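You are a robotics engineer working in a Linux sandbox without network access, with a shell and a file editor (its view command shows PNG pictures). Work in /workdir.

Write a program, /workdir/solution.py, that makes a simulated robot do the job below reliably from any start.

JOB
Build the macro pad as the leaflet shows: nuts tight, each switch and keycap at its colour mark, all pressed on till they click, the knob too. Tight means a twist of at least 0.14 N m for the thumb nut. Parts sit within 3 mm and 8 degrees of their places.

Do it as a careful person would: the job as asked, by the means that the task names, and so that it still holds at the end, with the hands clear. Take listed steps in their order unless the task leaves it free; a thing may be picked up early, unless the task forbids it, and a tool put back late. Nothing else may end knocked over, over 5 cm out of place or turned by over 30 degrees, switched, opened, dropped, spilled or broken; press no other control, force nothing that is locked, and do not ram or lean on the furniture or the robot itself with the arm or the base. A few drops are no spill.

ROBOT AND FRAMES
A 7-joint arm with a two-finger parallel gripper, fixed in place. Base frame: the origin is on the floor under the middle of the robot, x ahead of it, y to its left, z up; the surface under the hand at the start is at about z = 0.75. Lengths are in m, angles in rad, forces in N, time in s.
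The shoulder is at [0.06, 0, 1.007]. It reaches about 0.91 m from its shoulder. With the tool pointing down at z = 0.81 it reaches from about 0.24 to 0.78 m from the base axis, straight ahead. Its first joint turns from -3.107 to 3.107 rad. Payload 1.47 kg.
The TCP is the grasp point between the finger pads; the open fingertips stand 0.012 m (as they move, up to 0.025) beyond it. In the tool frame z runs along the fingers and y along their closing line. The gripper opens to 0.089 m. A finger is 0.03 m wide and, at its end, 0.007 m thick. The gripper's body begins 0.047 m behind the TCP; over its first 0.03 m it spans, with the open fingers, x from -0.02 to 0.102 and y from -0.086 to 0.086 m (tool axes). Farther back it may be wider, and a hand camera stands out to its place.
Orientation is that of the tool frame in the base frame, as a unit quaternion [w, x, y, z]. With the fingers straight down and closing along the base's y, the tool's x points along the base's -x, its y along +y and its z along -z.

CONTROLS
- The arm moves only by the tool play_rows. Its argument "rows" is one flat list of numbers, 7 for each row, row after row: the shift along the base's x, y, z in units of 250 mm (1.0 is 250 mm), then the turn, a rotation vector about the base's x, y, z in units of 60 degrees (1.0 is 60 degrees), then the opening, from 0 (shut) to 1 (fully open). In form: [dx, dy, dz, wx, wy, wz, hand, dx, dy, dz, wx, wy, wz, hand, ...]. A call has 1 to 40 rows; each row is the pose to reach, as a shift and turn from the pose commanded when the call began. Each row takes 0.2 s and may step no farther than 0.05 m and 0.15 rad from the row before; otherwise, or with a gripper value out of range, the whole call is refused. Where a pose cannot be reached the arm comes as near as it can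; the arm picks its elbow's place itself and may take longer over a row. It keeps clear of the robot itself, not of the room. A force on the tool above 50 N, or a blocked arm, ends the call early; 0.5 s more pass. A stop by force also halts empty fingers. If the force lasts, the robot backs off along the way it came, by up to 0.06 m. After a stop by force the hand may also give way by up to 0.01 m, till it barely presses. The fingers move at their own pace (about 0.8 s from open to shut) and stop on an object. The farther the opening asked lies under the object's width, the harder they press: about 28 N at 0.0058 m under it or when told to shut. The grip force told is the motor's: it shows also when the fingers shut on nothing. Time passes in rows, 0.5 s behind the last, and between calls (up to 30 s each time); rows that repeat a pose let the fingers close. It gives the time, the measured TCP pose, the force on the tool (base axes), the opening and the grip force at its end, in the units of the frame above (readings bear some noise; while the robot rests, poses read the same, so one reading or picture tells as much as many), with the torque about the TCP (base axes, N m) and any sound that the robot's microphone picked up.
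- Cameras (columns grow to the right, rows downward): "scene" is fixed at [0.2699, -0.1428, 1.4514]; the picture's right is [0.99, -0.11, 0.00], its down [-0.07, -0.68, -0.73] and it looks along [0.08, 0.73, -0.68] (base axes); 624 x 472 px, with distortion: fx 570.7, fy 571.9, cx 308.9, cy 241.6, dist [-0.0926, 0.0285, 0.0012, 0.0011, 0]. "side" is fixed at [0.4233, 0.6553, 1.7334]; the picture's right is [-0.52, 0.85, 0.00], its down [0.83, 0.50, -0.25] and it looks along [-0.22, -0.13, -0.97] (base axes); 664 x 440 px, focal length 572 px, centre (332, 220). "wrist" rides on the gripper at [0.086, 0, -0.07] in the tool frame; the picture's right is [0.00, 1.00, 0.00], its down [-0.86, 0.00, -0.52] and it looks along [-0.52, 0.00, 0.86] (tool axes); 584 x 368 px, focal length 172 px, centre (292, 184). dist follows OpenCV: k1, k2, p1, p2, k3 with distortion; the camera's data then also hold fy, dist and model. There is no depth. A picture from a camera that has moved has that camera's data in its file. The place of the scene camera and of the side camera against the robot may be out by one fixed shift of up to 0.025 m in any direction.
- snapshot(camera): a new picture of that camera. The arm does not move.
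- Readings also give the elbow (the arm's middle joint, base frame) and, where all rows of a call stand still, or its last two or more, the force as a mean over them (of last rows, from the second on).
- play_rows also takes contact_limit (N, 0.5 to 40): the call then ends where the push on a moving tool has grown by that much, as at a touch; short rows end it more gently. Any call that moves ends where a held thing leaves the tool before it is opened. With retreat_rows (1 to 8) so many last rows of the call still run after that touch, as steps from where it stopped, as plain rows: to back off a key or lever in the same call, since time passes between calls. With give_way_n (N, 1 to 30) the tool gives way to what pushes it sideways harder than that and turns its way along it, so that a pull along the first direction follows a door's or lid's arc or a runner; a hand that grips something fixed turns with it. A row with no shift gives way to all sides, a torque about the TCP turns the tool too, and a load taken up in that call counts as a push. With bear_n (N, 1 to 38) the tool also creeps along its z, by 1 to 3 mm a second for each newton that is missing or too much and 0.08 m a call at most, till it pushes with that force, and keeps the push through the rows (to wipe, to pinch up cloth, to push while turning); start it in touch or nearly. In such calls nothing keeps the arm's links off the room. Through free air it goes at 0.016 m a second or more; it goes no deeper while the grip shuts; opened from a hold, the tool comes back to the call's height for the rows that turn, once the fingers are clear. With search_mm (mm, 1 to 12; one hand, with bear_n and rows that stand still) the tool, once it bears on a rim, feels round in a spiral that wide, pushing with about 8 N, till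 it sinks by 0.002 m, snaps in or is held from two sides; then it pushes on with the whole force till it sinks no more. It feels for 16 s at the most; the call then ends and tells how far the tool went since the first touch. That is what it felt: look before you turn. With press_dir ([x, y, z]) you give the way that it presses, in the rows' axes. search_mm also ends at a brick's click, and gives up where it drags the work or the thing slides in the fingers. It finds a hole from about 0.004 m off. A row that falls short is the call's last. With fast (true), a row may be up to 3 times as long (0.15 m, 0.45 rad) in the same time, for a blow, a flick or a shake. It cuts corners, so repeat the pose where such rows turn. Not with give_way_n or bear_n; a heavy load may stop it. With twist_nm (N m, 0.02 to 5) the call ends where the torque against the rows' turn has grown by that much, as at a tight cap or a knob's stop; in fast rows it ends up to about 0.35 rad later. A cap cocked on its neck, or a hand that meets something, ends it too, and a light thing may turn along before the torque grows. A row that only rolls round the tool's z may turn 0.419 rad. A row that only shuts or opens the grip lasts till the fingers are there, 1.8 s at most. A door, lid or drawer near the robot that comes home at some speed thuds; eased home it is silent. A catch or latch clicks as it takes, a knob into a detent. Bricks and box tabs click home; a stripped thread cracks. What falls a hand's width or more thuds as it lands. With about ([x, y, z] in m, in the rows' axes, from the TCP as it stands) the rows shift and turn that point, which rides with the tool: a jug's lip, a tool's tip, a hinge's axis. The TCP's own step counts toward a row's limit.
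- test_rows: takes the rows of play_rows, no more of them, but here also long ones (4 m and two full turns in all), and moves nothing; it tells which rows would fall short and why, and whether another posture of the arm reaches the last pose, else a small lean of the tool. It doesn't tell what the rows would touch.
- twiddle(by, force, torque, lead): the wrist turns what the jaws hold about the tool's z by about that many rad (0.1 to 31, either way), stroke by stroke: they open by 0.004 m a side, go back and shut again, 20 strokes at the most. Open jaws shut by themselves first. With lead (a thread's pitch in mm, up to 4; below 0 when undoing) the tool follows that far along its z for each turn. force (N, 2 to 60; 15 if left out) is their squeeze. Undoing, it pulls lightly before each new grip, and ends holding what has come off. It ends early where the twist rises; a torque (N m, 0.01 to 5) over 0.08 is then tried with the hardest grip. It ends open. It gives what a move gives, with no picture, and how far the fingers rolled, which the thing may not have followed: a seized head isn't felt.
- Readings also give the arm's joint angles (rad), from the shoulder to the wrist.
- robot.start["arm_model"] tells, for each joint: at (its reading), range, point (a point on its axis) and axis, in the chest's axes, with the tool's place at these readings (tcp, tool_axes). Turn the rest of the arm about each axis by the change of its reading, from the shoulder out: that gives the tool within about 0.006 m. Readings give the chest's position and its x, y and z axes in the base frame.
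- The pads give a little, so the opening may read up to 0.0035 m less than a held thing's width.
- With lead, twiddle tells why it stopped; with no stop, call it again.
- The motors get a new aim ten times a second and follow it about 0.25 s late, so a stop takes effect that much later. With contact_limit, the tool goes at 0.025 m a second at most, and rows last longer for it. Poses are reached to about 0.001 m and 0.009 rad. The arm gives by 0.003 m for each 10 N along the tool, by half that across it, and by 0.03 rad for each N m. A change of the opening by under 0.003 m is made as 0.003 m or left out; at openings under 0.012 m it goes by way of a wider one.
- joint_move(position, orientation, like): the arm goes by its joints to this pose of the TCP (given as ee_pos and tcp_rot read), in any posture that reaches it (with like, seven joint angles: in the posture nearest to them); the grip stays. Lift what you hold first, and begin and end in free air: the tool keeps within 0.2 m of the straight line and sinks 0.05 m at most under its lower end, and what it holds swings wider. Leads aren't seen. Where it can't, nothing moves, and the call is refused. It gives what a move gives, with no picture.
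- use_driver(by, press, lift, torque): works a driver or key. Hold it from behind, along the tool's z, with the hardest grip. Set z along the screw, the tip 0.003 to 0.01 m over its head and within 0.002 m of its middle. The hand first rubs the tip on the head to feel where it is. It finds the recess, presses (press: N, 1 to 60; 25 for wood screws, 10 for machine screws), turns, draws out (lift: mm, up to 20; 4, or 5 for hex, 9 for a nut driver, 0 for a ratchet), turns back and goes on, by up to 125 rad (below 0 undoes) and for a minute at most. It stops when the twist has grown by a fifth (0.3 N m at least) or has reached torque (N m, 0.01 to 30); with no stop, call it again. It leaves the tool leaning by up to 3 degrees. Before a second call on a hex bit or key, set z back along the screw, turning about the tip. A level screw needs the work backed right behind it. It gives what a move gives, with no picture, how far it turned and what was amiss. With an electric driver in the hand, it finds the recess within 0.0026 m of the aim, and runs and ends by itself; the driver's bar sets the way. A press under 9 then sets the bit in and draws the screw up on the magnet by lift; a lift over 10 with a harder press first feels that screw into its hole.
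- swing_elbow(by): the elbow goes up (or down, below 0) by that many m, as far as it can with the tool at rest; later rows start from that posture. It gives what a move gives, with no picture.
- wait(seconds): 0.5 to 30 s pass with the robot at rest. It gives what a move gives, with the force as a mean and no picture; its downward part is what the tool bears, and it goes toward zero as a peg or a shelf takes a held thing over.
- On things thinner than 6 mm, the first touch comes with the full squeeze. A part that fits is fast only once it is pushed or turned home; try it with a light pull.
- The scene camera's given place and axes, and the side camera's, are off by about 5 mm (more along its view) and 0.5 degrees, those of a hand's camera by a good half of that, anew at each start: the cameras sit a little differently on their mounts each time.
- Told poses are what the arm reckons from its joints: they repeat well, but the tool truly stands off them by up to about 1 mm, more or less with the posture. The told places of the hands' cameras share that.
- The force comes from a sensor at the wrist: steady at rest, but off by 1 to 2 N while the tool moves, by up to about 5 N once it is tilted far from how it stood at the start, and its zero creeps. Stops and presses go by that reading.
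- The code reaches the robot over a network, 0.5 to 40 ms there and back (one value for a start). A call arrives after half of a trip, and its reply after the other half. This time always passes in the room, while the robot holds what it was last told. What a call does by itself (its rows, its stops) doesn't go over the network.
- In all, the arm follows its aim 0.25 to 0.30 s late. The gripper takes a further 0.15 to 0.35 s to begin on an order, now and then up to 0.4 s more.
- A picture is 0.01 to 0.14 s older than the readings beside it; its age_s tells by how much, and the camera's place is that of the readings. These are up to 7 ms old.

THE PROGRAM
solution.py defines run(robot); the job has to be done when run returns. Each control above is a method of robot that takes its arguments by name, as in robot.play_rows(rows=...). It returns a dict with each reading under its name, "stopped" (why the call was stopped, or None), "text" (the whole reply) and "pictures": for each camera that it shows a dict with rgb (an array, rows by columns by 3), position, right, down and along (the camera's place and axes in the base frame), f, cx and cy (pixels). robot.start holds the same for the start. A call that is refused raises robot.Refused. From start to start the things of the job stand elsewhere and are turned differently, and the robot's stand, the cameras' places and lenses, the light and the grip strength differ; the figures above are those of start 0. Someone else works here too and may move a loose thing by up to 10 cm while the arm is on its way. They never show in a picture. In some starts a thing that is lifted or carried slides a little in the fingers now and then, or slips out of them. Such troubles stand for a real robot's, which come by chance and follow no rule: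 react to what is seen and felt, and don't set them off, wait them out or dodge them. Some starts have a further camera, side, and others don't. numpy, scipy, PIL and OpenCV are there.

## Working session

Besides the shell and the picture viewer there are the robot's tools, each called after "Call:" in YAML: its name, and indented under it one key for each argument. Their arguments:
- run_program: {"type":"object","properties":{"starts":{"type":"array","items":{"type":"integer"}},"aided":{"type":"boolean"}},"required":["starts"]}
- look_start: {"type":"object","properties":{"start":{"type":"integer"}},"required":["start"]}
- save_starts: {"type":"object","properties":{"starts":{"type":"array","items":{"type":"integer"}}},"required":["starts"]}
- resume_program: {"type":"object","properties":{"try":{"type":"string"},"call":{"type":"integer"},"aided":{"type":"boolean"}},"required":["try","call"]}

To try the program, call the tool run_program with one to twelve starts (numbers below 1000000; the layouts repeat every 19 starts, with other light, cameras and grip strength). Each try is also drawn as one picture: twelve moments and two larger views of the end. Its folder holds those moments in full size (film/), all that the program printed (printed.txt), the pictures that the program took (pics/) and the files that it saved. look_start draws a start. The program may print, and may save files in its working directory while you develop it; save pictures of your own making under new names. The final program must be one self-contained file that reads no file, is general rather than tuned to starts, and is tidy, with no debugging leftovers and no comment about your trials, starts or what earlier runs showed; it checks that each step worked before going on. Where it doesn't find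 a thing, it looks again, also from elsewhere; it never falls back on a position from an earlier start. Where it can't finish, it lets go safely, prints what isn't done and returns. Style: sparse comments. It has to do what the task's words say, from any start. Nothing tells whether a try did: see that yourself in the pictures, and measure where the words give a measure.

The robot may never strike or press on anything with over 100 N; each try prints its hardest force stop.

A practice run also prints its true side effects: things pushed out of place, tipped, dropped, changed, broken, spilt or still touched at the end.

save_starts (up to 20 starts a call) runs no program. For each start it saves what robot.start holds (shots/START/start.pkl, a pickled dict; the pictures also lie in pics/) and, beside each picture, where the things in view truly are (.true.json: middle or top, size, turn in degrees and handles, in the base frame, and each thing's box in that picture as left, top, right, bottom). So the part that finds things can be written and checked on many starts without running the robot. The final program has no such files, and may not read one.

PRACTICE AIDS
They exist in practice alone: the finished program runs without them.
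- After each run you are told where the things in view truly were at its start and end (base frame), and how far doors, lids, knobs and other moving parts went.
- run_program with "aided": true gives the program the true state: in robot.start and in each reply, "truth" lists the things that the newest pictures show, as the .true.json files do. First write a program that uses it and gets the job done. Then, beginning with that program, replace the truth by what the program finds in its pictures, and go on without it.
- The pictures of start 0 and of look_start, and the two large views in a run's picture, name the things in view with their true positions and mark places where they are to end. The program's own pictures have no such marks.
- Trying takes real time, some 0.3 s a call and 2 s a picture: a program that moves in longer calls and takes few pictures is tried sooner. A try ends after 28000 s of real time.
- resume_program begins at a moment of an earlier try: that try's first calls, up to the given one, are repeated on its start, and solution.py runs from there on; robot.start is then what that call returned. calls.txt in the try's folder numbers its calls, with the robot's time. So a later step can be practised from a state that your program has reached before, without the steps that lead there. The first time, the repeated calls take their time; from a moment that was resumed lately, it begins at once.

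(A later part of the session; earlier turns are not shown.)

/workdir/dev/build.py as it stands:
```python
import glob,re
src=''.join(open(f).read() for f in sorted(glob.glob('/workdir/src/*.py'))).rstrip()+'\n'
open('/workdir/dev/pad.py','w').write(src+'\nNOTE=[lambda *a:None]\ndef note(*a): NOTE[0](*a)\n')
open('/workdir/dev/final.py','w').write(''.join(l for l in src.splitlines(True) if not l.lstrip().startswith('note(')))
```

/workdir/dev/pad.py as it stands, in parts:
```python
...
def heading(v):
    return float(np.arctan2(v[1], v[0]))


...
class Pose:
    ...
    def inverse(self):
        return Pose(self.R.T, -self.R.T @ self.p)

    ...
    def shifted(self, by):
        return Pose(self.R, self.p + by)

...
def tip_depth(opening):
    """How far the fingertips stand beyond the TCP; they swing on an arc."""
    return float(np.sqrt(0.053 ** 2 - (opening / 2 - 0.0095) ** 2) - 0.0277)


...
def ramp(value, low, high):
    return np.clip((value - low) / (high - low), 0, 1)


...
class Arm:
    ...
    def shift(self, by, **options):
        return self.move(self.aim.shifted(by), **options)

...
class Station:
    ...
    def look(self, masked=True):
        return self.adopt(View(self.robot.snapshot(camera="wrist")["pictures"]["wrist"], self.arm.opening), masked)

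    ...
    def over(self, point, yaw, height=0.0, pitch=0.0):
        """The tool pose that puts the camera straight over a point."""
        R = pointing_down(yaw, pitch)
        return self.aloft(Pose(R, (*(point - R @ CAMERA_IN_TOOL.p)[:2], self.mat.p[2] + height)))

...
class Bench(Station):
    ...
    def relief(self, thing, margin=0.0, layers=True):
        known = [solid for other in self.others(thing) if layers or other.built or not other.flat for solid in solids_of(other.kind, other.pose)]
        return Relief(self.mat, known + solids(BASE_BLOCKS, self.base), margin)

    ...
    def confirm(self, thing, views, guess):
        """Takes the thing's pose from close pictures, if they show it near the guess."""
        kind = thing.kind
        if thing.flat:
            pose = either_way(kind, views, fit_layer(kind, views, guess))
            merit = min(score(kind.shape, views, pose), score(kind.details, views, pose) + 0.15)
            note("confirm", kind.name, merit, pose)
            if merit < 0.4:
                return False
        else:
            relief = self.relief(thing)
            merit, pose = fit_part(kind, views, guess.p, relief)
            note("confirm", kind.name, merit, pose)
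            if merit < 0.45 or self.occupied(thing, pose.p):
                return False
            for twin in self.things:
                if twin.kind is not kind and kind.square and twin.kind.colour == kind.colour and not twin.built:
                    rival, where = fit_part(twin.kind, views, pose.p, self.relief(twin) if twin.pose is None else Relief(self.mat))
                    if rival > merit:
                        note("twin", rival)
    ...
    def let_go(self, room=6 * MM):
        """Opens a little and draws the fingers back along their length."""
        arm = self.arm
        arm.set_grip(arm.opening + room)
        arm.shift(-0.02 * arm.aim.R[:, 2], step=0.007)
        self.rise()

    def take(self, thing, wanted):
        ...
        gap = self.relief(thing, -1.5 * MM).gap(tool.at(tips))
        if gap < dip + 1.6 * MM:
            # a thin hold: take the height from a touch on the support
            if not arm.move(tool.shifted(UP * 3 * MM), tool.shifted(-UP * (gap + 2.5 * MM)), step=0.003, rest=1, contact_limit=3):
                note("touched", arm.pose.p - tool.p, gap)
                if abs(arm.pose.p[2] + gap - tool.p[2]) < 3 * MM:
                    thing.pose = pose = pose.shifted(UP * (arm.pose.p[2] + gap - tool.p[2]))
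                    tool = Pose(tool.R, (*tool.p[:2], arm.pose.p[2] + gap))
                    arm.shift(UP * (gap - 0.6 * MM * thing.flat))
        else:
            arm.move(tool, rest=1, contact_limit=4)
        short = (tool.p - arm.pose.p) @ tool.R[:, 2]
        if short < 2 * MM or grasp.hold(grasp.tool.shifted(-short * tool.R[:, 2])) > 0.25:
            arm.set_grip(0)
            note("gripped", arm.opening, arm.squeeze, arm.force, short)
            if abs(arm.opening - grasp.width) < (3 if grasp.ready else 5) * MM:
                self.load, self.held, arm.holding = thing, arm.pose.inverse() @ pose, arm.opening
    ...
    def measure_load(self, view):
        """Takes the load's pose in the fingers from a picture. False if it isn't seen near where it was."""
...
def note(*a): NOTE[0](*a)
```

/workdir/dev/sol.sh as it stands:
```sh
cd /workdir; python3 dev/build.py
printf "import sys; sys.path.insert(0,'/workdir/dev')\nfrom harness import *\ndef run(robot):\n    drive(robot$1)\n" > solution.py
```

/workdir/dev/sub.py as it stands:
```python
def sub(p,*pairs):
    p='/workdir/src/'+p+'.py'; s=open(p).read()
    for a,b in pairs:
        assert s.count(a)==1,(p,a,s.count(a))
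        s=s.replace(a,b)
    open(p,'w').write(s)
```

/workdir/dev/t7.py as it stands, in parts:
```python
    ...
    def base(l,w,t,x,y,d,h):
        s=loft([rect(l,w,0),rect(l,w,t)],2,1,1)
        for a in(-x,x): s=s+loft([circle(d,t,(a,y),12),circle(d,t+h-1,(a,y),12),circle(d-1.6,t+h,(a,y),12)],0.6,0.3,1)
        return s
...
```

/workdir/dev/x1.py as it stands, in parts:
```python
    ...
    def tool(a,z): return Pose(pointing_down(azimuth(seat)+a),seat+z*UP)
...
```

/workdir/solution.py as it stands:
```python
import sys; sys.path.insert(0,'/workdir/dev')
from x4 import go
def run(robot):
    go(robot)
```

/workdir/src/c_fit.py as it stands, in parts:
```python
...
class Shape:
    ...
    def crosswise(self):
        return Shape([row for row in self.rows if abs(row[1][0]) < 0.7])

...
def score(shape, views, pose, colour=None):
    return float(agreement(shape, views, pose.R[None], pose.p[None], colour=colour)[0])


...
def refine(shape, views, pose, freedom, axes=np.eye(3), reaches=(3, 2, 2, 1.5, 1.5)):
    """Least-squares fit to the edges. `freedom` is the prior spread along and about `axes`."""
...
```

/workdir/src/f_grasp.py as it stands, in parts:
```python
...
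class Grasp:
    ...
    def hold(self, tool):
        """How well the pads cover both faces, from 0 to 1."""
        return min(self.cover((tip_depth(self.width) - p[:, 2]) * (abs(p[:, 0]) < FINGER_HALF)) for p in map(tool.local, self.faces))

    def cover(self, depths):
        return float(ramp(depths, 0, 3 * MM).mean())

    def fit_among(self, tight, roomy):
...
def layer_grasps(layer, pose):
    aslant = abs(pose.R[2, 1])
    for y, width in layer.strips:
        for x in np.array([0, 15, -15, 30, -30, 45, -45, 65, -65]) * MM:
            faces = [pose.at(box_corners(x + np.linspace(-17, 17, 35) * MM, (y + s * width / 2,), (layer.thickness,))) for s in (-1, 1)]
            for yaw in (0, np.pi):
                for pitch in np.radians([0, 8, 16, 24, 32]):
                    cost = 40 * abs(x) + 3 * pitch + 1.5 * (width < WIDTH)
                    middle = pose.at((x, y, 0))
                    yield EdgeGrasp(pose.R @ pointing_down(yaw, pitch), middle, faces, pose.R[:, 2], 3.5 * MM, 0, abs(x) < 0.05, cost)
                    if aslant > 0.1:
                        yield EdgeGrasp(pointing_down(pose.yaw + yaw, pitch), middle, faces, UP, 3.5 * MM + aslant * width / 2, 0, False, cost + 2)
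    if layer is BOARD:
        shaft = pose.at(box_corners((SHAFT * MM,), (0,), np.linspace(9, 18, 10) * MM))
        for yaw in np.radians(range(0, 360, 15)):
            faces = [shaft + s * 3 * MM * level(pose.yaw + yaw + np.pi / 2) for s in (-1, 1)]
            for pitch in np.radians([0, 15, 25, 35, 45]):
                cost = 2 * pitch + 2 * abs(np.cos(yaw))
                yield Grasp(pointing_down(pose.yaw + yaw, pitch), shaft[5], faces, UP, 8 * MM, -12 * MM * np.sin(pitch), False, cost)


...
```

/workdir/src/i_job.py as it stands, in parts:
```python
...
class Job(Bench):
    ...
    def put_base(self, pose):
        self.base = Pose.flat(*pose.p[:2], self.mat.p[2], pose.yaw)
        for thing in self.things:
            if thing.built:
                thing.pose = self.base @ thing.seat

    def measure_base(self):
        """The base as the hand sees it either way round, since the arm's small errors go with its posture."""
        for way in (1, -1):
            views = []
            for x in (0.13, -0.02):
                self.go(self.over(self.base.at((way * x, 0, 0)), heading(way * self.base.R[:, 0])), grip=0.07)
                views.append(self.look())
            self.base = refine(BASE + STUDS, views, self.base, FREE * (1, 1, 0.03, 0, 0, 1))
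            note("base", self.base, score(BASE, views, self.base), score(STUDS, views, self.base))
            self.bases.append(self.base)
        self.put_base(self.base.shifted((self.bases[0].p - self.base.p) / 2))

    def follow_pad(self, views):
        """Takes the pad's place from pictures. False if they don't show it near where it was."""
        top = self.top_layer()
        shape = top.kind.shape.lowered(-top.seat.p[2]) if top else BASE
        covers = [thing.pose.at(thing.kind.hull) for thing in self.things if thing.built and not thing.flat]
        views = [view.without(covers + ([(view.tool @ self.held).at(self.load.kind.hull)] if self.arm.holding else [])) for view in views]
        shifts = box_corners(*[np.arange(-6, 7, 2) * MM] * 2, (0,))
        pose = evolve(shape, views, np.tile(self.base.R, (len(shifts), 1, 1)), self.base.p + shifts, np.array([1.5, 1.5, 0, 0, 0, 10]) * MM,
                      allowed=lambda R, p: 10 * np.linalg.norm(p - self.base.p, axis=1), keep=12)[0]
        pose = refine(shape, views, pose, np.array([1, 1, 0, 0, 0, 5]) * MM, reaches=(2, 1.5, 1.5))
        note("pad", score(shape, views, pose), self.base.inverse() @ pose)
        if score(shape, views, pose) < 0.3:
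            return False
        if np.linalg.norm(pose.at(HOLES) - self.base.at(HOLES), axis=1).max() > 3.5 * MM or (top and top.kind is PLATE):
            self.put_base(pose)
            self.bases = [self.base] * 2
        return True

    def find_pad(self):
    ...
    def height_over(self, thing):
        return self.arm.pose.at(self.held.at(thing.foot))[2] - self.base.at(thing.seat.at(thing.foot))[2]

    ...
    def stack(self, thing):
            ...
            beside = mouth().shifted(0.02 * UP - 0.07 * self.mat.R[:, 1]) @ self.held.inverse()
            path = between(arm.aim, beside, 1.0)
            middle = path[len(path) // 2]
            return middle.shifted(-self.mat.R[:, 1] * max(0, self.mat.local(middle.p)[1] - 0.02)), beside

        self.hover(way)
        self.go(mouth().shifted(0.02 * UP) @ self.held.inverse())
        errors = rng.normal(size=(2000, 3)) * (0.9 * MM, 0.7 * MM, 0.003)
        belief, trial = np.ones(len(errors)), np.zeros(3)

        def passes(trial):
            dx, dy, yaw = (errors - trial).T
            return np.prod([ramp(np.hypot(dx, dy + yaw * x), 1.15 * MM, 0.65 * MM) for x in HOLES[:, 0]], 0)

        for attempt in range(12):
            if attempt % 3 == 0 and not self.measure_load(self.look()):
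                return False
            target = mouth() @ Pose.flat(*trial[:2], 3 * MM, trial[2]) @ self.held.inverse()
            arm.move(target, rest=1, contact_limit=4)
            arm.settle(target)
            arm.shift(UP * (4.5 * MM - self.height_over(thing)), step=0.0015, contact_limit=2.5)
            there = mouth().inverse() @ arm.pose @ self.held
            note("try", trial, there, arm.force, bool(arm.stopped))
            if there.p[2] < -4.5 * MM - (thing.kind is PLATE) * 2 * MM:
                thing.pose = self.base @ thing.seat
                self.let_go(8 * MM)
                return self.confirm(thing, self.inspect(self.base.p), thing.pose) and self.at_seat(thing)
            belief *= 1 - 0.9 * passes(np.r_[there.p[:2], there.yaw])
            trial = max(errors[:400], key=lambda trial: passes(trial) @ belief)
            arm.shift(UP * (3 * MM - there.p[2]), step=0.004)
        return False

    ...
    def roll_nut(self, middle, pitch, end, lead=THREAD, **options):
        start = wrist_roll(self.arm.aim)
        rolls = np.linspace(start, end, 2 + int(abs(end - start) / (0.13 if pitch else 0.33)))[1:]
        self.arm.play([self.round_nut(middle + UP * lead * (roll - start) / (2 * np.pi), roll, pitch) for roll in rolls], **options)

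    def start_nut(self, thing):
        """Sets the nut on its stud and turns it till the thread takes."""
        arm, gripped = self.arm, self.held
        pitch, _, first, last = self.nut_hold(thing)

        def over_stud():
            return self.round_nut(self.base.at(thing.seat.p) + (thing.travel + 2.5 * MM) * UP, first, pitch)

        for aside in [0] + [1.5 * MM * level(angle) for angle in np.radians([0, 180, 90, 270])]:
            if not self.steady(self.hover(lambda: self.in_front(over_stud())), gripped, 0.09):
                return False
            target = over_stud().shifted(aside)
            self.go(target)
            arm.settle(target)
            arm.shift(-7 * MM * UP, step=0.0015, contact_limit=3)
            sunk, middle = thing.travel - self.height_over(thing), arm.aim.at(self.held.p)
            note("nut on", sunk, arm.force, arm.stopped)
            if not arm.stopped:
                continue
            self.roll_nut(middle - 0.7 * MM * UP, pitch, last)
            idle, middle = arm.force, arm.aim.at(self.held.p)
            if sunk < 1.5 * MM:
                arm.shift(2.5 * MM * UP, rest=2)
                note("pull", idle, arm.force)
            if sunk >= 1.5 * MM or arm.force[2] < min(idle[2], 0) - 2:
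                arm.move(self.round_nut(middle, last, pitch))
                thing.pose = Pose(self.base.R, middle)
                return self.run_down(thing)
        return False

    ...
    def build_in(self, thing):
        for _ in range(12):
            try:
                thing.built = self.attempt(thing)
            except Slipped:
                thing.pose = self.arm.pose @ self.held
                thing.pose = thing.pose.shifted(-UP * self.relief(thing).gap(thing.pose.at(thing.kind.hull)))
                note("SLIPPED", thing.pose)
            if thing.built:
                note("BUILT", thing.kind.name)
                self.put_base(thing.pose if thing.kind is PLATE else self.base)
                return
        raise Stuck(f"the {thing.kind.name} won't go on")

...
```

```bash
cd /workdir && python3 - <<'E'
import sys; sys.path.insert(0,'dev')
from sub import sub
sub('f_grasp',('''        return min(self.cover((tip_depth(self.width) - p[:, 2]) * (abs(p[:, 0]) < FINGER_HALF)) for p in map(tool.local, self.faces))

    def cover(self, depths):
        return float(ramp(depths, 0, 3 * MM).mean())
''','''        return min(self.cover(tip_depth(self.width) - p[:, 2], abs(p[:, 0]) < FINGER_HALF) for p in map(tool.local, self.faces))

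    def cover(self, depths, between_pads):
        return float(np.mean(ramp(depths, 0, 3 * MM) * between_pads))
'''),
('''    def cover(self, depths):
        cornered = abs(depths[-2] - depths[1]) > 5 * MM and depths.max() > 0.8 * MM
''','''    def cover(self, depths, between_pads):
        depths = depths[between_pads]
        cornered = np.ptp(depths) > 6 * MM and depths.max() > 0.6 * MM
'''),
('''np.linspace(-17, 17, 35)''','''np.linspace(-30, 30, 61)'''))
sub('h_bench',('''            if merit < 0.4:
                return False
''','''            if merit < 0.4:
                return False
            sunk = -self.relief(thing).gap(pose.at(kind.hull))
            pose = pose.shifted(UP * sunk * (0 < sunk < 2 * MM and np.linalg.norm(pose.p - self.base.p) > 0.03))
'''),
('''gap - 0.6 * MM * thing.flat''','''gap - 1.3 * MM * thing.flat'''))
sub('i_job',('''        for way in (1, -1):
            views = []
            for x in (0.13, -0.02):
                self.go(self.over(self.base.at((way * x, 0, 0)), heading(way * self.base.R[:, 0])), grip=0.07)
                views.append(self.look())
            self.base = refine(BASE + STUDS, views, self.base, FREE * (1, 1, 0.03, 0, 0, 1))
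            note("base", self.base, score(BASE, views, self.base), score(STUDS, views, self.base))
            self.bases.append(self.base)
        self.put_base(self.base.shifted((self.bases[0].p - self.base.p) / 2))
''','''        views = []
        for way in (1, -1):
            for x in (0.13, -0.02):
                self.go(self.over(self.base.at((way * x, 0, 0)), heading(way * self.base.R[:, 0])), grip=0.07)
                views.append(self.look())
        if not self.follow_pad(views, 0):
            self.find_pad()
        else:
            self.bases = [refine(BASE + STUDS, pair, self.base, FREE * (1, 1, 0.03, 0, 0, 1)) for pair in (views[:2], views[2:])]
            note("bases", *self.bases, score(STUDS, views, self.base))
'''),
('''    def follow_pad(self, views):
        """Takes the pad's place from pictures. False if they don't show it near where it was."""''',
'''    def follow_pad(self, views, slack=3.5 * MM):
        """Takes the pad's place from pictures, unless it is within the slack. False if they don't show it near where it was."""'''),
('''np.arange(-6, 7, 2) * MM''','''np.arange(-8, 9, 2) * MM'''),
('''        note("pad", score(shape, views, pose), self.base.inverse() @ pose)
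        if score(shape, views, pose) < 0.3:
''','''        note("pad", score(shape, views, pose), score(shape.crosswise(), views, pose), self.base.inverse() @ pose)
        if score(shape, views, pose) < 0.33 or score(shape.crosswise(), views, pose) < 0.15:
'''),
('''.max() > 3.5 * MM or (top''','''.max() > slack or (top'''),
('''            if there.p[2] < -4.5 * MM - (thing.kind is PLATE) * 2 * MM:
''','''            sunk = there.p[2] < -4.5 * MM - (thing.kind is PLATE) * 2 * MM
            if sunk and self.measure_load(self.look()) and abs((arm.pose @ self.held).R[2, 0]) < 0.025:
'''),
('''            arm.shift(UP * (3 * MM - there.p[2]), step=0.004)
''','''            arm.shift(UP * (3 * MM - there.p[2] + 8 * MM * sunk), step=0.004)
'''),
('''if attempt % 3 == 0 and not''','''if (attempt % 3 == 0 or sunk) and not'''),
('''        belief, trial = np.ones(len(errors)), np.zeros(3)''','''        belief, trial, sunk = np.ones(len(errors)), np.zeros(3), False'''),
('''        rolls = np.linspace(start, end, 2 + int(abs(end - start) / (0.13 if pitch else 0.33)))[1:]
''','''        rolls = np.linspace(start, end, 2 + int(abs(end - start) / (0.13 if pitch else 0.33)))
'''),
('''            arm.shift(-7 * MM * UP, step=0.0015, contact_limit=3)
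            sunk, middle = thing.travel - self.height_over(thing), arm.aim.at(self.held.p)
            note("nut on", sunk, arm.force, arm.stopped)
            if not arm.stopped:
                continue
            self.roll_nut(middle - 0.7 * MM * UP, pitch, last)
            idle, middle = arm.force, arm.aim.at(self.held.p)
            if sunk < 1.5 * MM:
                arm.shift(2.5 * MM * UP, rest=2)
                note("pull", idle, arm.force)
            if sunk >= 1.5 * MM or arm.force[2] < min(idle[2], 0) - 2:
''','''            unloaded = arm.force
            if arm.shift(-8 * MM * UP, step=0.0015, contact_limit=3):
                continue
            note("nut on", thing.travel - self.height_over(thing), arm.force)
            arm.shift(-MM * UP, rest=2)
            note("pushed", thing.travel - self.height_over(thing), arm.force - unloaded)
            self.roll_nut(arm.aim.at(self.held.p) + 0.15 * MM * (arm.force - unloaded) * (1, 1, 0), pitch, last)
            sunk, middle = thing.travel - self.height_over(thing), arm.aim.at(self.held.p)
            note("turned", sunk, arm.force - unloaded)
            if arm.force[2] - unloaded[2] > -2.5:
                arm.shift(2.5 * MM * UP, rest=2)
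                note("pull", arm.force - unloaded)
            if arm.force[2] - unloaded[2] < -2.5 or (pitch and sunk > 1.5 * MM):
'''),
('''            except Slipped:
                thing.pose = self.arm.pose @ self.held
''','''            except self.robot.Refused as reason:
                note("REFUSED", reason)
                self.arm.aim = self.arm.pose
                if self.arm.holding:
                    self.let_go()
            except Slipped:
                thing.pose = self.arm.pose @ self.held
'''))
E
sed -n '/def build_in/,/def withdraw/p' src/i_job.py
```

```text
    def build_in(self, thing):
        for _ in range(12):
            try:
                thing.built = self.attempt(thing)
            except self.robot.Refused as reason:
                note("REFUSED", reason)
                self.arm.aim = self.arm.pose
                if self.arm.holding:
                    self.let_go()
            except Slipped:
                thing.pose = self.arm.pose @ self.held
                thing.pose = thing.pose.shifted(-UP * self.relief(thing).gap(thing.pose.at(thing.kind.hull)))
                note("SLIPPED", thing.pose)
            if thing.built:
                note("BUILT", thing.kind.name)
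                self.put_base(thing.pose if thing.kind is PLATE else self.base)
                return
        raise Stuck(f"the {thing.kind.name} won't go on")

    def withdraw(self):
```

```bash
cd /workdir && python3 - <<'E'
import sys; sys.path.insert(0,'dev')
from sub import sub
sub('i_job',('''            except self.robot.Refused as reason:
                note("REFUSED", reason)
                self.arm.aim = self.arm.pose
                if self.arm.holding:
                    self.let_go()
''',''))
E
bash dev/sol.sh; cat dev/t11.py | head -40; cd dev; timeout 500 python3 t11.py 13 2>&1 | cut -c1-160 | head -20
```

```text
from data import *
from harness import *
class R: start=pickle.load(open('../shots/12/start.pkl','rb'))
for i in [int(a) for a in sys.argv[1:]]:
    mat,V,m,g=ready(i); V=V[:10]; job=Job(R); job.mat=fit_mat(V,mat); job.get_bearings=lambda:V
    job.survey(); print('S',i,job.parts_area)
    for t in job.things:
        if t.pose is None: continue
        t0=time.time(); k=t.kind; wanted=job.nut_hold(t)[:2] if k is NUT else (0,ASIDE*(k is not KNOB))
        gr=best_grasp(layer_grasps(k,t.pose) if t.flat else part_grasps(k,t.pose,wanted),job.relief(t,0.0012),job.relief(t,0.0035),[])
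        if gr is None: print('   ',k.name,'NONE')
        elif t.flat or not gr.ready or k is NUT: print('   ',k.name,f'tilt {np.degrees(t.pose.tilt):.0f}',gr.ready,f'{gr.cost:.1f} h{gr.hold(gr.tool):.2f} w{gr.width*1000:.0f}/{gr.opening*1000:.0f}',show(t.pose.inverse()@gr.tool),f'sp{spare_reach(gr.tool)*1000:.0f} {time.time()-t0:.1f}s',job.nut_hold(t) if k is NUT else '')
        t.pose=job.base@t.seat; t.built=True
S 13 (np.float64(-0.02383831804035932), 0.2945)
    circuit board NONE
    spacer tilt 2 True 0.0 h1.00 w54/64 [0 0 18.8]y180.0t[-0 -0]v sp99 0.1s 
    switch plate tilt 0 True 0.0 h1.00 w54/64 [0 0 18.8]y180.0t[-0 0]v sp37 0.1s 
    thumb nut tilt 0 True 0.0 h0.62 w22/32 [0 0 22]y90.0t[0 0]v sp98 0.1s (0, 0, 2.4, -2.0)
    thumb nut tilt 38 False 8.2 h0.73 w21/31 [1.8 6.6 21.7]y-105.3t[-36.8 10.1]v sp57 0.1s (0, 0, 2.4, -2.0)
```

```bash
cd /workdir; wc -l src/*.py; cat src/f_grasp.py
```

```text
   80 src/a_geom.py
  142 src/b_view.py
  217 src/c_fit.py
   67 src/d_calib.py
  326 src/e_parts.py
  139 src/f_arm.py
  128 src/f_grasp.py
  103 src/g_eyes.py
  238 src/h_bench.py
  350 src/i_job.py
 1790 total
# ---------------------------------------------------------------- choosing a grasp

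UPRIGHT, TOPPLED = np.radians(4.5), np.radians(38)
# how far the finger's back stands from its pad, at which height over the tip
FINGER_STEPS = np.array([(10, 7.3), (12.3, 7.3), (15, 14.8), (18, 22), (21, 22), (24, 37), (2, 7), (2, 15), (2, 24), (2, 37)]) * MM
BODY = box_corners((-0.02, 0.04, 0.102), np.linspace(-0.086, 0.086, 7), (-0.047,))


def fingertips(opening, width):
    """The fingers' ends, over their way from `opening` to `width`."""
    ys = np.linspace(width / 2 + 0.5 * MM, opening / 2 + FINGER_THICK, 4)
    return box_corners(np.linspace(-1, 1, 9) * FINGER_HALF, np.r_[-ys, ys], (tip_depth(width),))


def hand_points(opening, width):
    steps = [box_corners(np.linspace(-1, 1, 9) * FINGER_HALF, (-opening / 2 - out, opening / 2 + out), (tip_depth(opening) - up,))
             for out, up in FINGER_STEPS]
    return np.concatenate([fingertips(opening, width), *steps, BODY])


def clear_of_backdrop(mat, tool):
    """The leaflet and other things stand behind the mat."""
    body = mat.local(tool.at(BODY))
    return bool((body[:, 1] < MAT_SIZE[1] / 2 + 0.07 + 0.7 * body[:, 2]).all())


class Grasp:
    """The fingers close on `faces` (two point sets) round `middle`, which lies `offset` along the tool's x.
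    The fingertips reach `depth` under the middle, measured along `up`. With `ready` it is fit for building in."""

    def __init__(self, R, middle, faces, up, depth, offset, ready, cost):
        self.faces, self.ready, self.cost = faces, ready, cost + 8 * (not ready)
        self.width = float(np.ptp(np.concatenate(faces) @ R[:, 1]))
        lean = up @ R
        past = (depth - lean[0] * offset - abs(lean[0]) * FINGER_HALF - abs(lean[1]) * self.width / 2) / -lean[2]
        self.tool = Pose(R, middle - R @ (offset, 0, tip_depth(self.width) - past))
        self.opening = self.width + 10 * MM

    def hold(self, tool):
        """How well the pads cover both faces, from 0 to 1."""
        return min(self.cover(tip_depth(self.width) - p[:, 2], abs(p[:, 0]) < FINGER_HALF) for p in map(tool.local, self.faces))

    def cover(self, depths, between_pads):
        return float(np.mean(ramp(depths, 0, 3 * MM) * between_pads))

    def fit_among(self, tight, roomy):
        """Draws the hand back till it is clear of the things round it, and returns the whole cost."""
        options = []
        for room, cost in ((10 * MM, 0), (6 * MM, 0.7)):
            tool, hand = self.tool, hand_points(self.width + room, self.width)
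            for _ in range(3):
                tool = tool.shifted(tool.R[:, 2] * min(0, tight.gap(tool.at(hand)) - 0.3 * MM) / -tool.R[2, 2])
            hold = self.hold(tool)
            if hold > 0.2 and tight.gap(tool.at(hand)) > 0 and reachable(tool) and clear_of_backdrop(tight.mat, tool):
                cost += 6 * max(0, 0.7 - hold) + 8 * (hold < 0.3) + 1.5 * (roomy.gap(tool.at(hand)) < -MM)
                cost += ramp(spare_reach(tool), 0.03, 0) + ramp(abs(wrist_roll(tool)), 1.8, MAX_ROLL)
                options.append((self.cost + cost, tool, self.width + room))
        cost, self.tool, self.opening = min(options, key=lambda option: option[0], default=(np.inf, self.tool, self.opening))
        return cost


class EdgeGrasp(Grasp):
    """The faces are a layer's top edges. Level fingertips ride over a thin edge; their corners catch it."""

    def cover(self, depths, between_pads):
        depths = depths[between_pads]
        cornered = np.ptp(depths) > 6 * MM and depths.max() > 0.6 * MM
        return max(float(ramp(depths, 2.5 * MM, 5 * MM).mean()), 0.35 * cornered)


def squared(kind, R):
    """A part's turn in the tool frame, once the pads have set it straight."""
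    sides = R.T if kind.square else [R[:, 2], unit(EY - R[:, 2] * R[1, 2])]
    side = max(sides, key=lambda side: abs(side[1]))
    return swing(side * np.sign(side[1]), EY) @ R


def part_grasps(kind, pose, wanted):
    """Grasps of a small part. `wanted` is the pitch and offset with which it can be built in."""
    points, axis, upright = pose.at(kind.shape.points), pose.R[:, 2], pose.tilt < UPRIGHT
    normals = [n for n in pose.R.T if abs(n[2]) < 0.72] if kind.square else [level(a + heading(axis)) for a in np.radians(range(0, 180, 15))]
    for normal in normals:
        across = level(heading(normal))
        along = points @ across
        faces = [points[along < along.min() + 1.2 * MM], points[along > along.max() - 1.2 * MM]]
        middle = pose.p + across * ((along.min() + along.max()) / 2 - pose.p @ across)
        slant = abs(normal[2]) if kind.square else min(abs(across @ axis), np.linalg.norm(np.cross(across, axis)))
        depth = kind.height / 2 - kind.floor if upright else pose.p[2] - points[:, 2].min() - 0.5 * MM
        for yaw in heading(across) + np.array([0.5, -0.5]) * np.pi:
            rights = pose.tilt > 2.4 or level(yaw) @ level(heading(axis)) > 0.7
            for pitch, offset in {wanted, *((p, o * MM) for p in (0, 0.15, 0.3, 0.5) for o in (0, -8, 8))}:
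                cost = 2 * pitch + 8 * slant + 3 * (pose.tilt > TOPPLED and not (rights and offset < 0)) + 30 * abs(offset)
                yield Grasp(pointing_down(yaw, pitch), middle, faces, UP, depth, offset, upright and (pitch, offset) == wanted, cost)


def layer_grasps(layer, pose):
    aslant = abs(pose.R[2, 1])
    for y, width in layer.strips:
        for x in np.array([0, 15, -15, 30, -30, 45, -45, 65, -65]) * MM:
            faces = [pose.at(box_corners(x + np.linspace(-30, 30, 61) * MM, (y + s * width / 2,), (layer.thickness,))) for s in (-1, 1)]
            for yaw in (0, np.pi):
                for pitch in np.radians([0, 8, 16, 24, 32]):
                    cost = 40 * abs(x) + 3 * pitch + 1.5 * (width < WIDTH)
                    middle = pose.at((x, y, 0))
                    yield EdgeGrasp(pose.R @ pointing_down(yaw, pitch), middle, faces, pose.R[:, 2], 3.5 * MM, 0, abs(x) < 0.05, cost)
                    if aslant > 0.1:
                        yield EdgeGrasp(pointing_down(pose.yaw + yaw, pitch), middle, faces, UP, 3.5 * MM + aslant * width / 2, 0, False, cost + 2)
    if layer is BOARD:
        shaft = pose.at(box_corners((SHAFT * MM,), (0,), np.linspace(9, 18, 10) * MM))
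        for yaw in np.radians(range(0, 360, 15)):
            faces = [shaft + s * 3 * MM * level(pose.yaw + yaw + np.pi / 2) for s in (-1, 1)]
            for pitch in np.radians([0, 15, 25, 35, 45]):
                cost = 2 * pitch + 2 * abs(np.cos(yaw))
                yield Grasp(pointing_down(pose.yaw + yaw, pitch), shaft[5], faces, UP, 8 * MM, -12 * MM * np.sin(pitch), False, cost)


def best_grasp(grasps, tight, roomy, failed):
    best, lowest = None, np.inf
    for grasp in sorted(grasps, key=lambda grasp: grasp.cost):
        if grasp.cost > lowest:
            break
        cost = grasp.fit_among(tight, roomy)
        cost += 4 * sum(np.linalg.norm(tool.p - grasp.tool.p) < 0.02 and abs(tool.R[:, 1] @ grasp.tool.R[:, 1]) > 0.9 for tool in failed)
        if cost < lowest:
            best, lowest = grasp, cost
    return best
```

```bash
cd /workdir; cat src/h_bench.py
```

```text
# ---------------------------------------------------------------- finding, taking and setting down

class Thing:
    """A part of the kit. Its foot is to end at (x, y, z) mm on the base, after sliding down by `travel`."""

    def __init__(self, kind, x, y, z, travel):
        self.kind, self.flat, self.travel = kind, isinstance(kind, Layer), travel * MM
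        self.foot = np.zeros(3) if self.flat else -UP * kind.height / 2
        self.seat = Pose(np.eye(3), np.array([x, y, z]) * MM - self.foot)
        self.pose, self.built, self.pressed, self.failed = None, False, False, []


class Bench(Station):
    def __init__(self, robot, things):
        super().__init__(robot)
        self.things, self.base, self.parts_area = things, None, None

    def others(self, thing):
        return [other for other in self.things if other is not thing and other.pose is not None]

    def relief(self, thing, margin=0.0, layers=True):
        known = [solid for other in self.others(thing) if layers or other.built or not other.flat for solid in solids_of(other.kind, other.pose)]
        return Relief(self.mat, known + solids(BASE_BLOCKS, self.base), margin)

    def survey(self):
        views = self.get_bearings()
        for attempt in range(3):
            for thing in self.things:
                if thing.flat:
                    merit, pose = find_layer(thing.kind, views, self.mat)
                    thing.pose = pose if merit > 0.3 else None
                    note(thing.kind.name, merit, pose)
            layers = [thing.pose for thing in self.others(None)]
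            merit, self.base = find_base(views, self.mat, layers)
            note("base", merit, self.base)
            if merit > 0.3:
                break
            views = self.sweep(0.1, 0.02 * attempt)
        else:
            raise Stuck("the base isn't found")
        small = [thing for thing in self.things if not thing.flat]
        found = find_parts(views, Relief(self.mat), [thing.kind for thing in small], lambda p: any(on_layer(pose, p) for pose in layers + [self.base]))
        for kind, pose in found:
            next(thing for thing in small if thing.kind is kind and thing.pose is None).pose = pose
        xs = [self.mat.local(pose.p)[0] for _, pose in found] or [0.0, 0.2]
        self.parts_area = max(min(xs), 0.03 - MAT_SIZE[0] / 2) + 0.02, min(max(xs), MAT_SIZE[0] / 2 - 0.035)
        note("missing", [thing.kind.name for thing in self.things if thing.pose is None])

    def occupied(self, thing, point):
        return any(np.linalg.norm(point - other.pose.p) < 7 * MM for other in self.others(thing)
                   if not other.flat and (other.built or other.kind is thing.kind))

    def confirm(self, thing, views, guess):
        """Takes the thing's pose from close pictures, if they show it near the guess."""
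        kind = thing.kind
        if thing.flat:
            pose = either_way(kind, views, fit_layer(kind, views, guess))
            merit = min(score(kind.shape, views, pose), score(kind.details, views, pose) + 0.15)
            note("confirm", kind.name, merit, pose)
            if merit < 0.4:
                return False
            sunk = -self.relief(thing).gap(pose.at(kind.hull))
            pose = pose.shifted(UP * sunk * (0 < sunk < 2 * MM and np.linalg.norm(pose.p - self.base.p) > 0.03))
        else:
            relief = self.relief(thing)
            merit, pose = fit_part(kind, views, guess.p, relief)
            note("confirm", kind.name, merit, pose)
            if merit < 0.45 or self.occupied(thing, pose.p):
                return False
            for twin in self.things:
                if twin.kind is not kind and kind.square and twin.kind.colour == kind.colour and not twin.built:
                    rival, where = fit_part(twin.kind, views, pose.p, self.relief(twin) if twin.pose is None else Relief(self.mat))
                    if rival > merit:
                        note("twin", rival)
                        thing.pose, twin.pose = twin.pose, where
                        return False
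            leaning = refine(kind.shape, views, pose, FREE * (1, 1, 1, 0.5, 0.5, kind.square), reaches=(1.5, 1.5))
            if leaning.tilt > UPRIGHT and score(kind.shape, views, leaning, kind.colour) > merit + 0.03:
                pose = leaning
            sink = pose.at(thing.foot)[2] - relief(pose.p)
            if pose.tilt < UPRIGHT and abs(sink) < 4 * MM and relief(pose.p) < self.mat.p[2] + MM:
                pose = refine(kind.shape, views, pose.shifted(-sink * UP), FLAT * (1, 1, 1, 1, 1, kind.square), reaches=(2, 1.5))
        thing.pose = pose
        return True

    def search(self, thing, views, refuted):
        def taken(point):
            return self.occupied(thing, point) or any(np.linalg.norm(point - other) < 7 * MM for other in refuted)

        if not thing.flat:
            return next((pose for _, pose in find_parts(views, self.relief(thing), [thing.kind], taken)), None)
        merit, pose = max((find_layer(thing.kind, views, self.mat, height) for height in (5 * MM, 22 * MM)), key=lambda result: result[0])
        return pose if merit > 0.25 and not taken(pose.p) else None

    def locate(self, thing):
        """Looks where the thing was last, then round that place, then over the whole desk."""
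        views, refuted = [], []
        if thing.pose is not None:
            views = self.inspect(thing.pose.p)
            if self.confirm(thing, views, thing.pose):
                return
        for sweep in (None, (0.135, -0.02), (0.1, 0.07), (0.1, -0.1)):
            views = self.sweep(*sweep) if sweep else views
            for _ in range(2 if views else 0):
                guess = self.search(thing, views, refuted)
                note("search", thing.kind.name, guess)
                if guess is None:
                    break
                if self.confirm(thing, self.inspect(guess.p), guess):
                    return
                refuted.append(guess.p)
        raise Stuck(f"the {thing.kind.name} isn't found")

    def let_go(self, room=6 * MM):
        """Opens a little and draws the fingers back along their length."""
        arm = self.arm
        arm.set_grip(arm.opening + room)
        arm.shift(-0.02 * arm.aim.R[:, 2], step=0.007)
        self.rise()

    def take(self, thing, wanted):
        """Grips the thing. Returns the grasp, or None where it missed."""
        arm, kind = self.arm, thing.kind
        grasps = layer_grasps(kind, thing.pose) if thing.flat else part_grasps(kind, thing.pose, wanted)
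        grasp = best_grasp(grasps, self.relief(thing, 1.2 * MM), self.relief(thing, 3.5 * MM), thing.failed)
        if grasp is None:
            raise Stuck(f"the fingers can't get at the {kind.name}")
        note("grasp", grasp.ready, grasp.cost, grasp.hold(grasp.tool), grasp.width, grasp.opening, thing.pose.inverse() @ grasp.tool)
        if not self.go(grasp.tool.shifted(-0.026 * grasp.tool.R[:, 2]), grip=grasp.opening):
            thing.failed.append(grasp.tool)
            return None
        view = self.look()
        pose = refine(kind.shape, [view], thing.pose, np.array([2 * MM, 2 * MM, 0, 0, 0, 0.02 * (kind not in (NUT, KNOB))]))
        note("hover", score(kind.shape, [view], pose, kind.colour), thing.pose.inverse() @ pose)
        if score(kind.shape, [view], pose, kind.colour) < 0.15:
            return None
        tool, thing.pose = pose @ thing.pose.inverse() @ grasp.tool, pose
        tips = fingertips(grasp.opening, grasp.opening)
        dip = tip_depth(grasp.width) - tip_depth(grasp.opening)
        gap = self.relief(thing, -1.5 * MM).gap(tool.at(tips))
        if gap < dip + 1.6 * MM:
            # a thin hold: take the height from a touch on the support
            if not arm.move(tool.shifted(UP * 3 * MM), tool.shifted(-UP * (gap + 2.5 * MM)), step=0.003, rest=1, contact_limit=3):
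                note("touched", arm.pose.p - tool.p, gap)
                if abs(arm.pose.p[2] + gap - tool.p[2]) < 3 * MM:
                    thing.pose = pose = pose.shifted(UP * (arm.pose.p[2] + gap - tool.p[2]))
                    tool = Pose(tool.R, (*tool.p[:2], arm.pose.p[2] + gap))
                    arm.shift(UP * (gap - 1.3 * MM * thing.flat))
        else:
            arm.move(tool, rest=1, contact_limit=4)
        short = (tool.p - arm.pose.p) @ tool.R[:, 2]
        if short < 2 * MM or grasp.hold(grasp.tool.shifted(-short * tool.R[:, 2])) > 0.25:
            arm.set_grip(0)
            note("gripped", arm.opening, arm.squeeze, arm.force, short)
            if abs(arm.opening - grasp.width) < (3 if grasp.ready else 5) * MM:
                self.load, self.held, arm.holding = thing, arm.pose.inverse() @ pose, arm.opening
                self.held = self.held.shifted(EY * ((tool.inverse() @ pose).p[1] - self.held.p[1]))
                if not thing.flat:
                    self.held.R = squared(kind, self.held.R)
                return grasp
            arm.set_grip(grasp.opening)
        note("missed", short)
        thing.failed.append(tool)
        arm.shift(-0.02 * tool.R[:, 2])
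        return None

    def measure_load(self, view):
        """Takes the load's pose in the fingers from a picture. False if it isn't seen near where it was."""
        kind, tool = self.load.kind, self.arm.pose
        guess = tool @ self.held
        if self.load.flat:
            pose = fit_layer(kind, [view], guess, 0.8)
        else:
            sight, fits = unit(guess.p - view.camera.p), []

            def unlikely(R, p):
                return 15 * np.linalg.norm(p - guess.p, axis=1) + 25 * abs((p - guess.p) @ sight)

            for rock, doubt in ((0, 0), (0.15, 0.05)):
                spread = np.array([2 * MM, 0, 1.5 * MM, 0, rock, 0])
                pose = evolve(kind.shape, [view], guess.R[None], guess.p[None], spread, kind.colour, unlikely, tool.R, keep=12, brood=16)[0]
                pose = refine(kind.shape, [view], pose, spread / 5 + (0, 0.3 * MM, 0, 0, 0, 0), tool.R, (1.5, 1.5))
                fits.append((score(kind.shape, [view], pose, kind.colour) - doubt - unlikely(None, pose.p[None])[0], pose))
            pose = max(fits, key=lambda fit: fit[0])[1]
        merit = score(kind.shape, [view], pose, kind.colour)
        note("in hand", merit, Pose(tool.R.T @ pose.R @ guess.R.T @ tool.R, (pose.p - guess.p) @ tool.R))
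        if merit > 0.3:
            self.held = tool.inverse() @ pose
        return merit > 0.3

    def places_for_part(self, thing):
        """Tool poses that stand the load on a free patch of the mat, or tip it toward standing."""
        top = self.held.R[:, 2]
        pitch = wrap(np.arctan2(top[0], -top[2]) - 0.8) + 0.8
        tips = pitch > -TOPPLED and abs(top[1]) < 0.8
        spots = plane_grid(self.mat, self.parts_area, (-0.09, 0.1), 0.01).reshape(-1, 3)
        crowd = sum(self.relief(thing, margin)(spots) > self.mat.p[2] + MM for margin in (0.014, 0.02, 0.026, 0.034))
        for spot, near in zip(spots[crowd < 4], crowd[crowd < 4]):
            for roll in np.arange(-3, 4) * 0.6:
                R = pointing_down(azimuth(spot) + roll, np.clip(pitch, -0.25, 1.1) if tips else 0)
                turned = abs(roll) if tips else 5 * abs(wrap(heading(R @ top) - azimuth(spot)))
                cost = np.linalg.norm(spot - self.arm.aim.p) + 0.15 * near + 0.02 * turned + 0.1 * (np.linalg.norm(spot - SHOULDER) > 0.7)
                yield cost, Pose(R, spot - R @ self.held.p)

    def places_for_layer(self, thing):
        """Tool poses that lay the load level where an upright hand reaches it, on the mat or aslant on other layers."""
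        small, whole, now = self.relief(thing, 0.014, layers=False), self.relief(thing), self.arm.aim @ self.held
        for spot in plane_grid(self.mat, (-0.36, 0.3), (-0.1, 0.101), 0.0125).reshape(-1, 3):
            for yaw in self.mat.yaw + wrap(now.yaw - self.mat.yaw, np.pi) * np.array([1, 0.5, 0]):
                pose = Pose.flat(*spot, now.yaw + wrap(yaw - now.yaw, np.pi))
                points = pose.at(thing.kind.hull)
                if small(points).max() < spot[2] + MM and spare_reach(Pose(pointing_down(0), spot + 0.03 * UP)) > 0.01:
                    under = whole(points)
                    flush = any(abs(wrap(other.pose.yaw - yaw, np.pi)) < 0.15 and abs(other.pose.local(spot)[1]) < 0.01
                                for other in self.others(thing) if other.flat)
                    cost = np.linalg.norm(spot - now.p) + 30 * (under.max() - under.mean()) + flush + (self.mat.local(points)[:, 1].min() < -0.14)
                    yield cost, pose @ self.held.inverse()

    def set_down(self):
        arm, thing = self.arm, self.load
        self.rise()
        self.measure_load(self.look())
        relief, points = self.relief(thing, 2 * MM), self.held.at(thing.kind.hull)
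        hand = hand_points(arm.opening + 6 * MM, arm.opening)
        for _, tool in sorted((self.places_for_layer if thing.flat else self.places_for_part)(thing), key=lambda place: place[0]):
            gaps = relief.gap(tool.at(points)), relief.gap(tool.at(hand))
            tool = tool.shifted(-min(gaps) * UP)
            if gaps[0] < gaps[1] + 8 * MM and reachable(tool) and clear_of_backdrop(self.mat, tool):
                note("set down", tool)
                if self.go(tool.shifted(0.012 * UP)):
                    arm.move(tool.shifted(-6 * MM * UP), step=0.003, contact_limit=2.5)
                break
        else:
            arm.shift(-UP * (relief.gap(arm.aim.at(np.r_[points, hand])) + 6 * MM), step=0.003, contact_limit=2.5)
        thing.pose = arm.pose @ self.held
        self.let_go(9 * MM)
```

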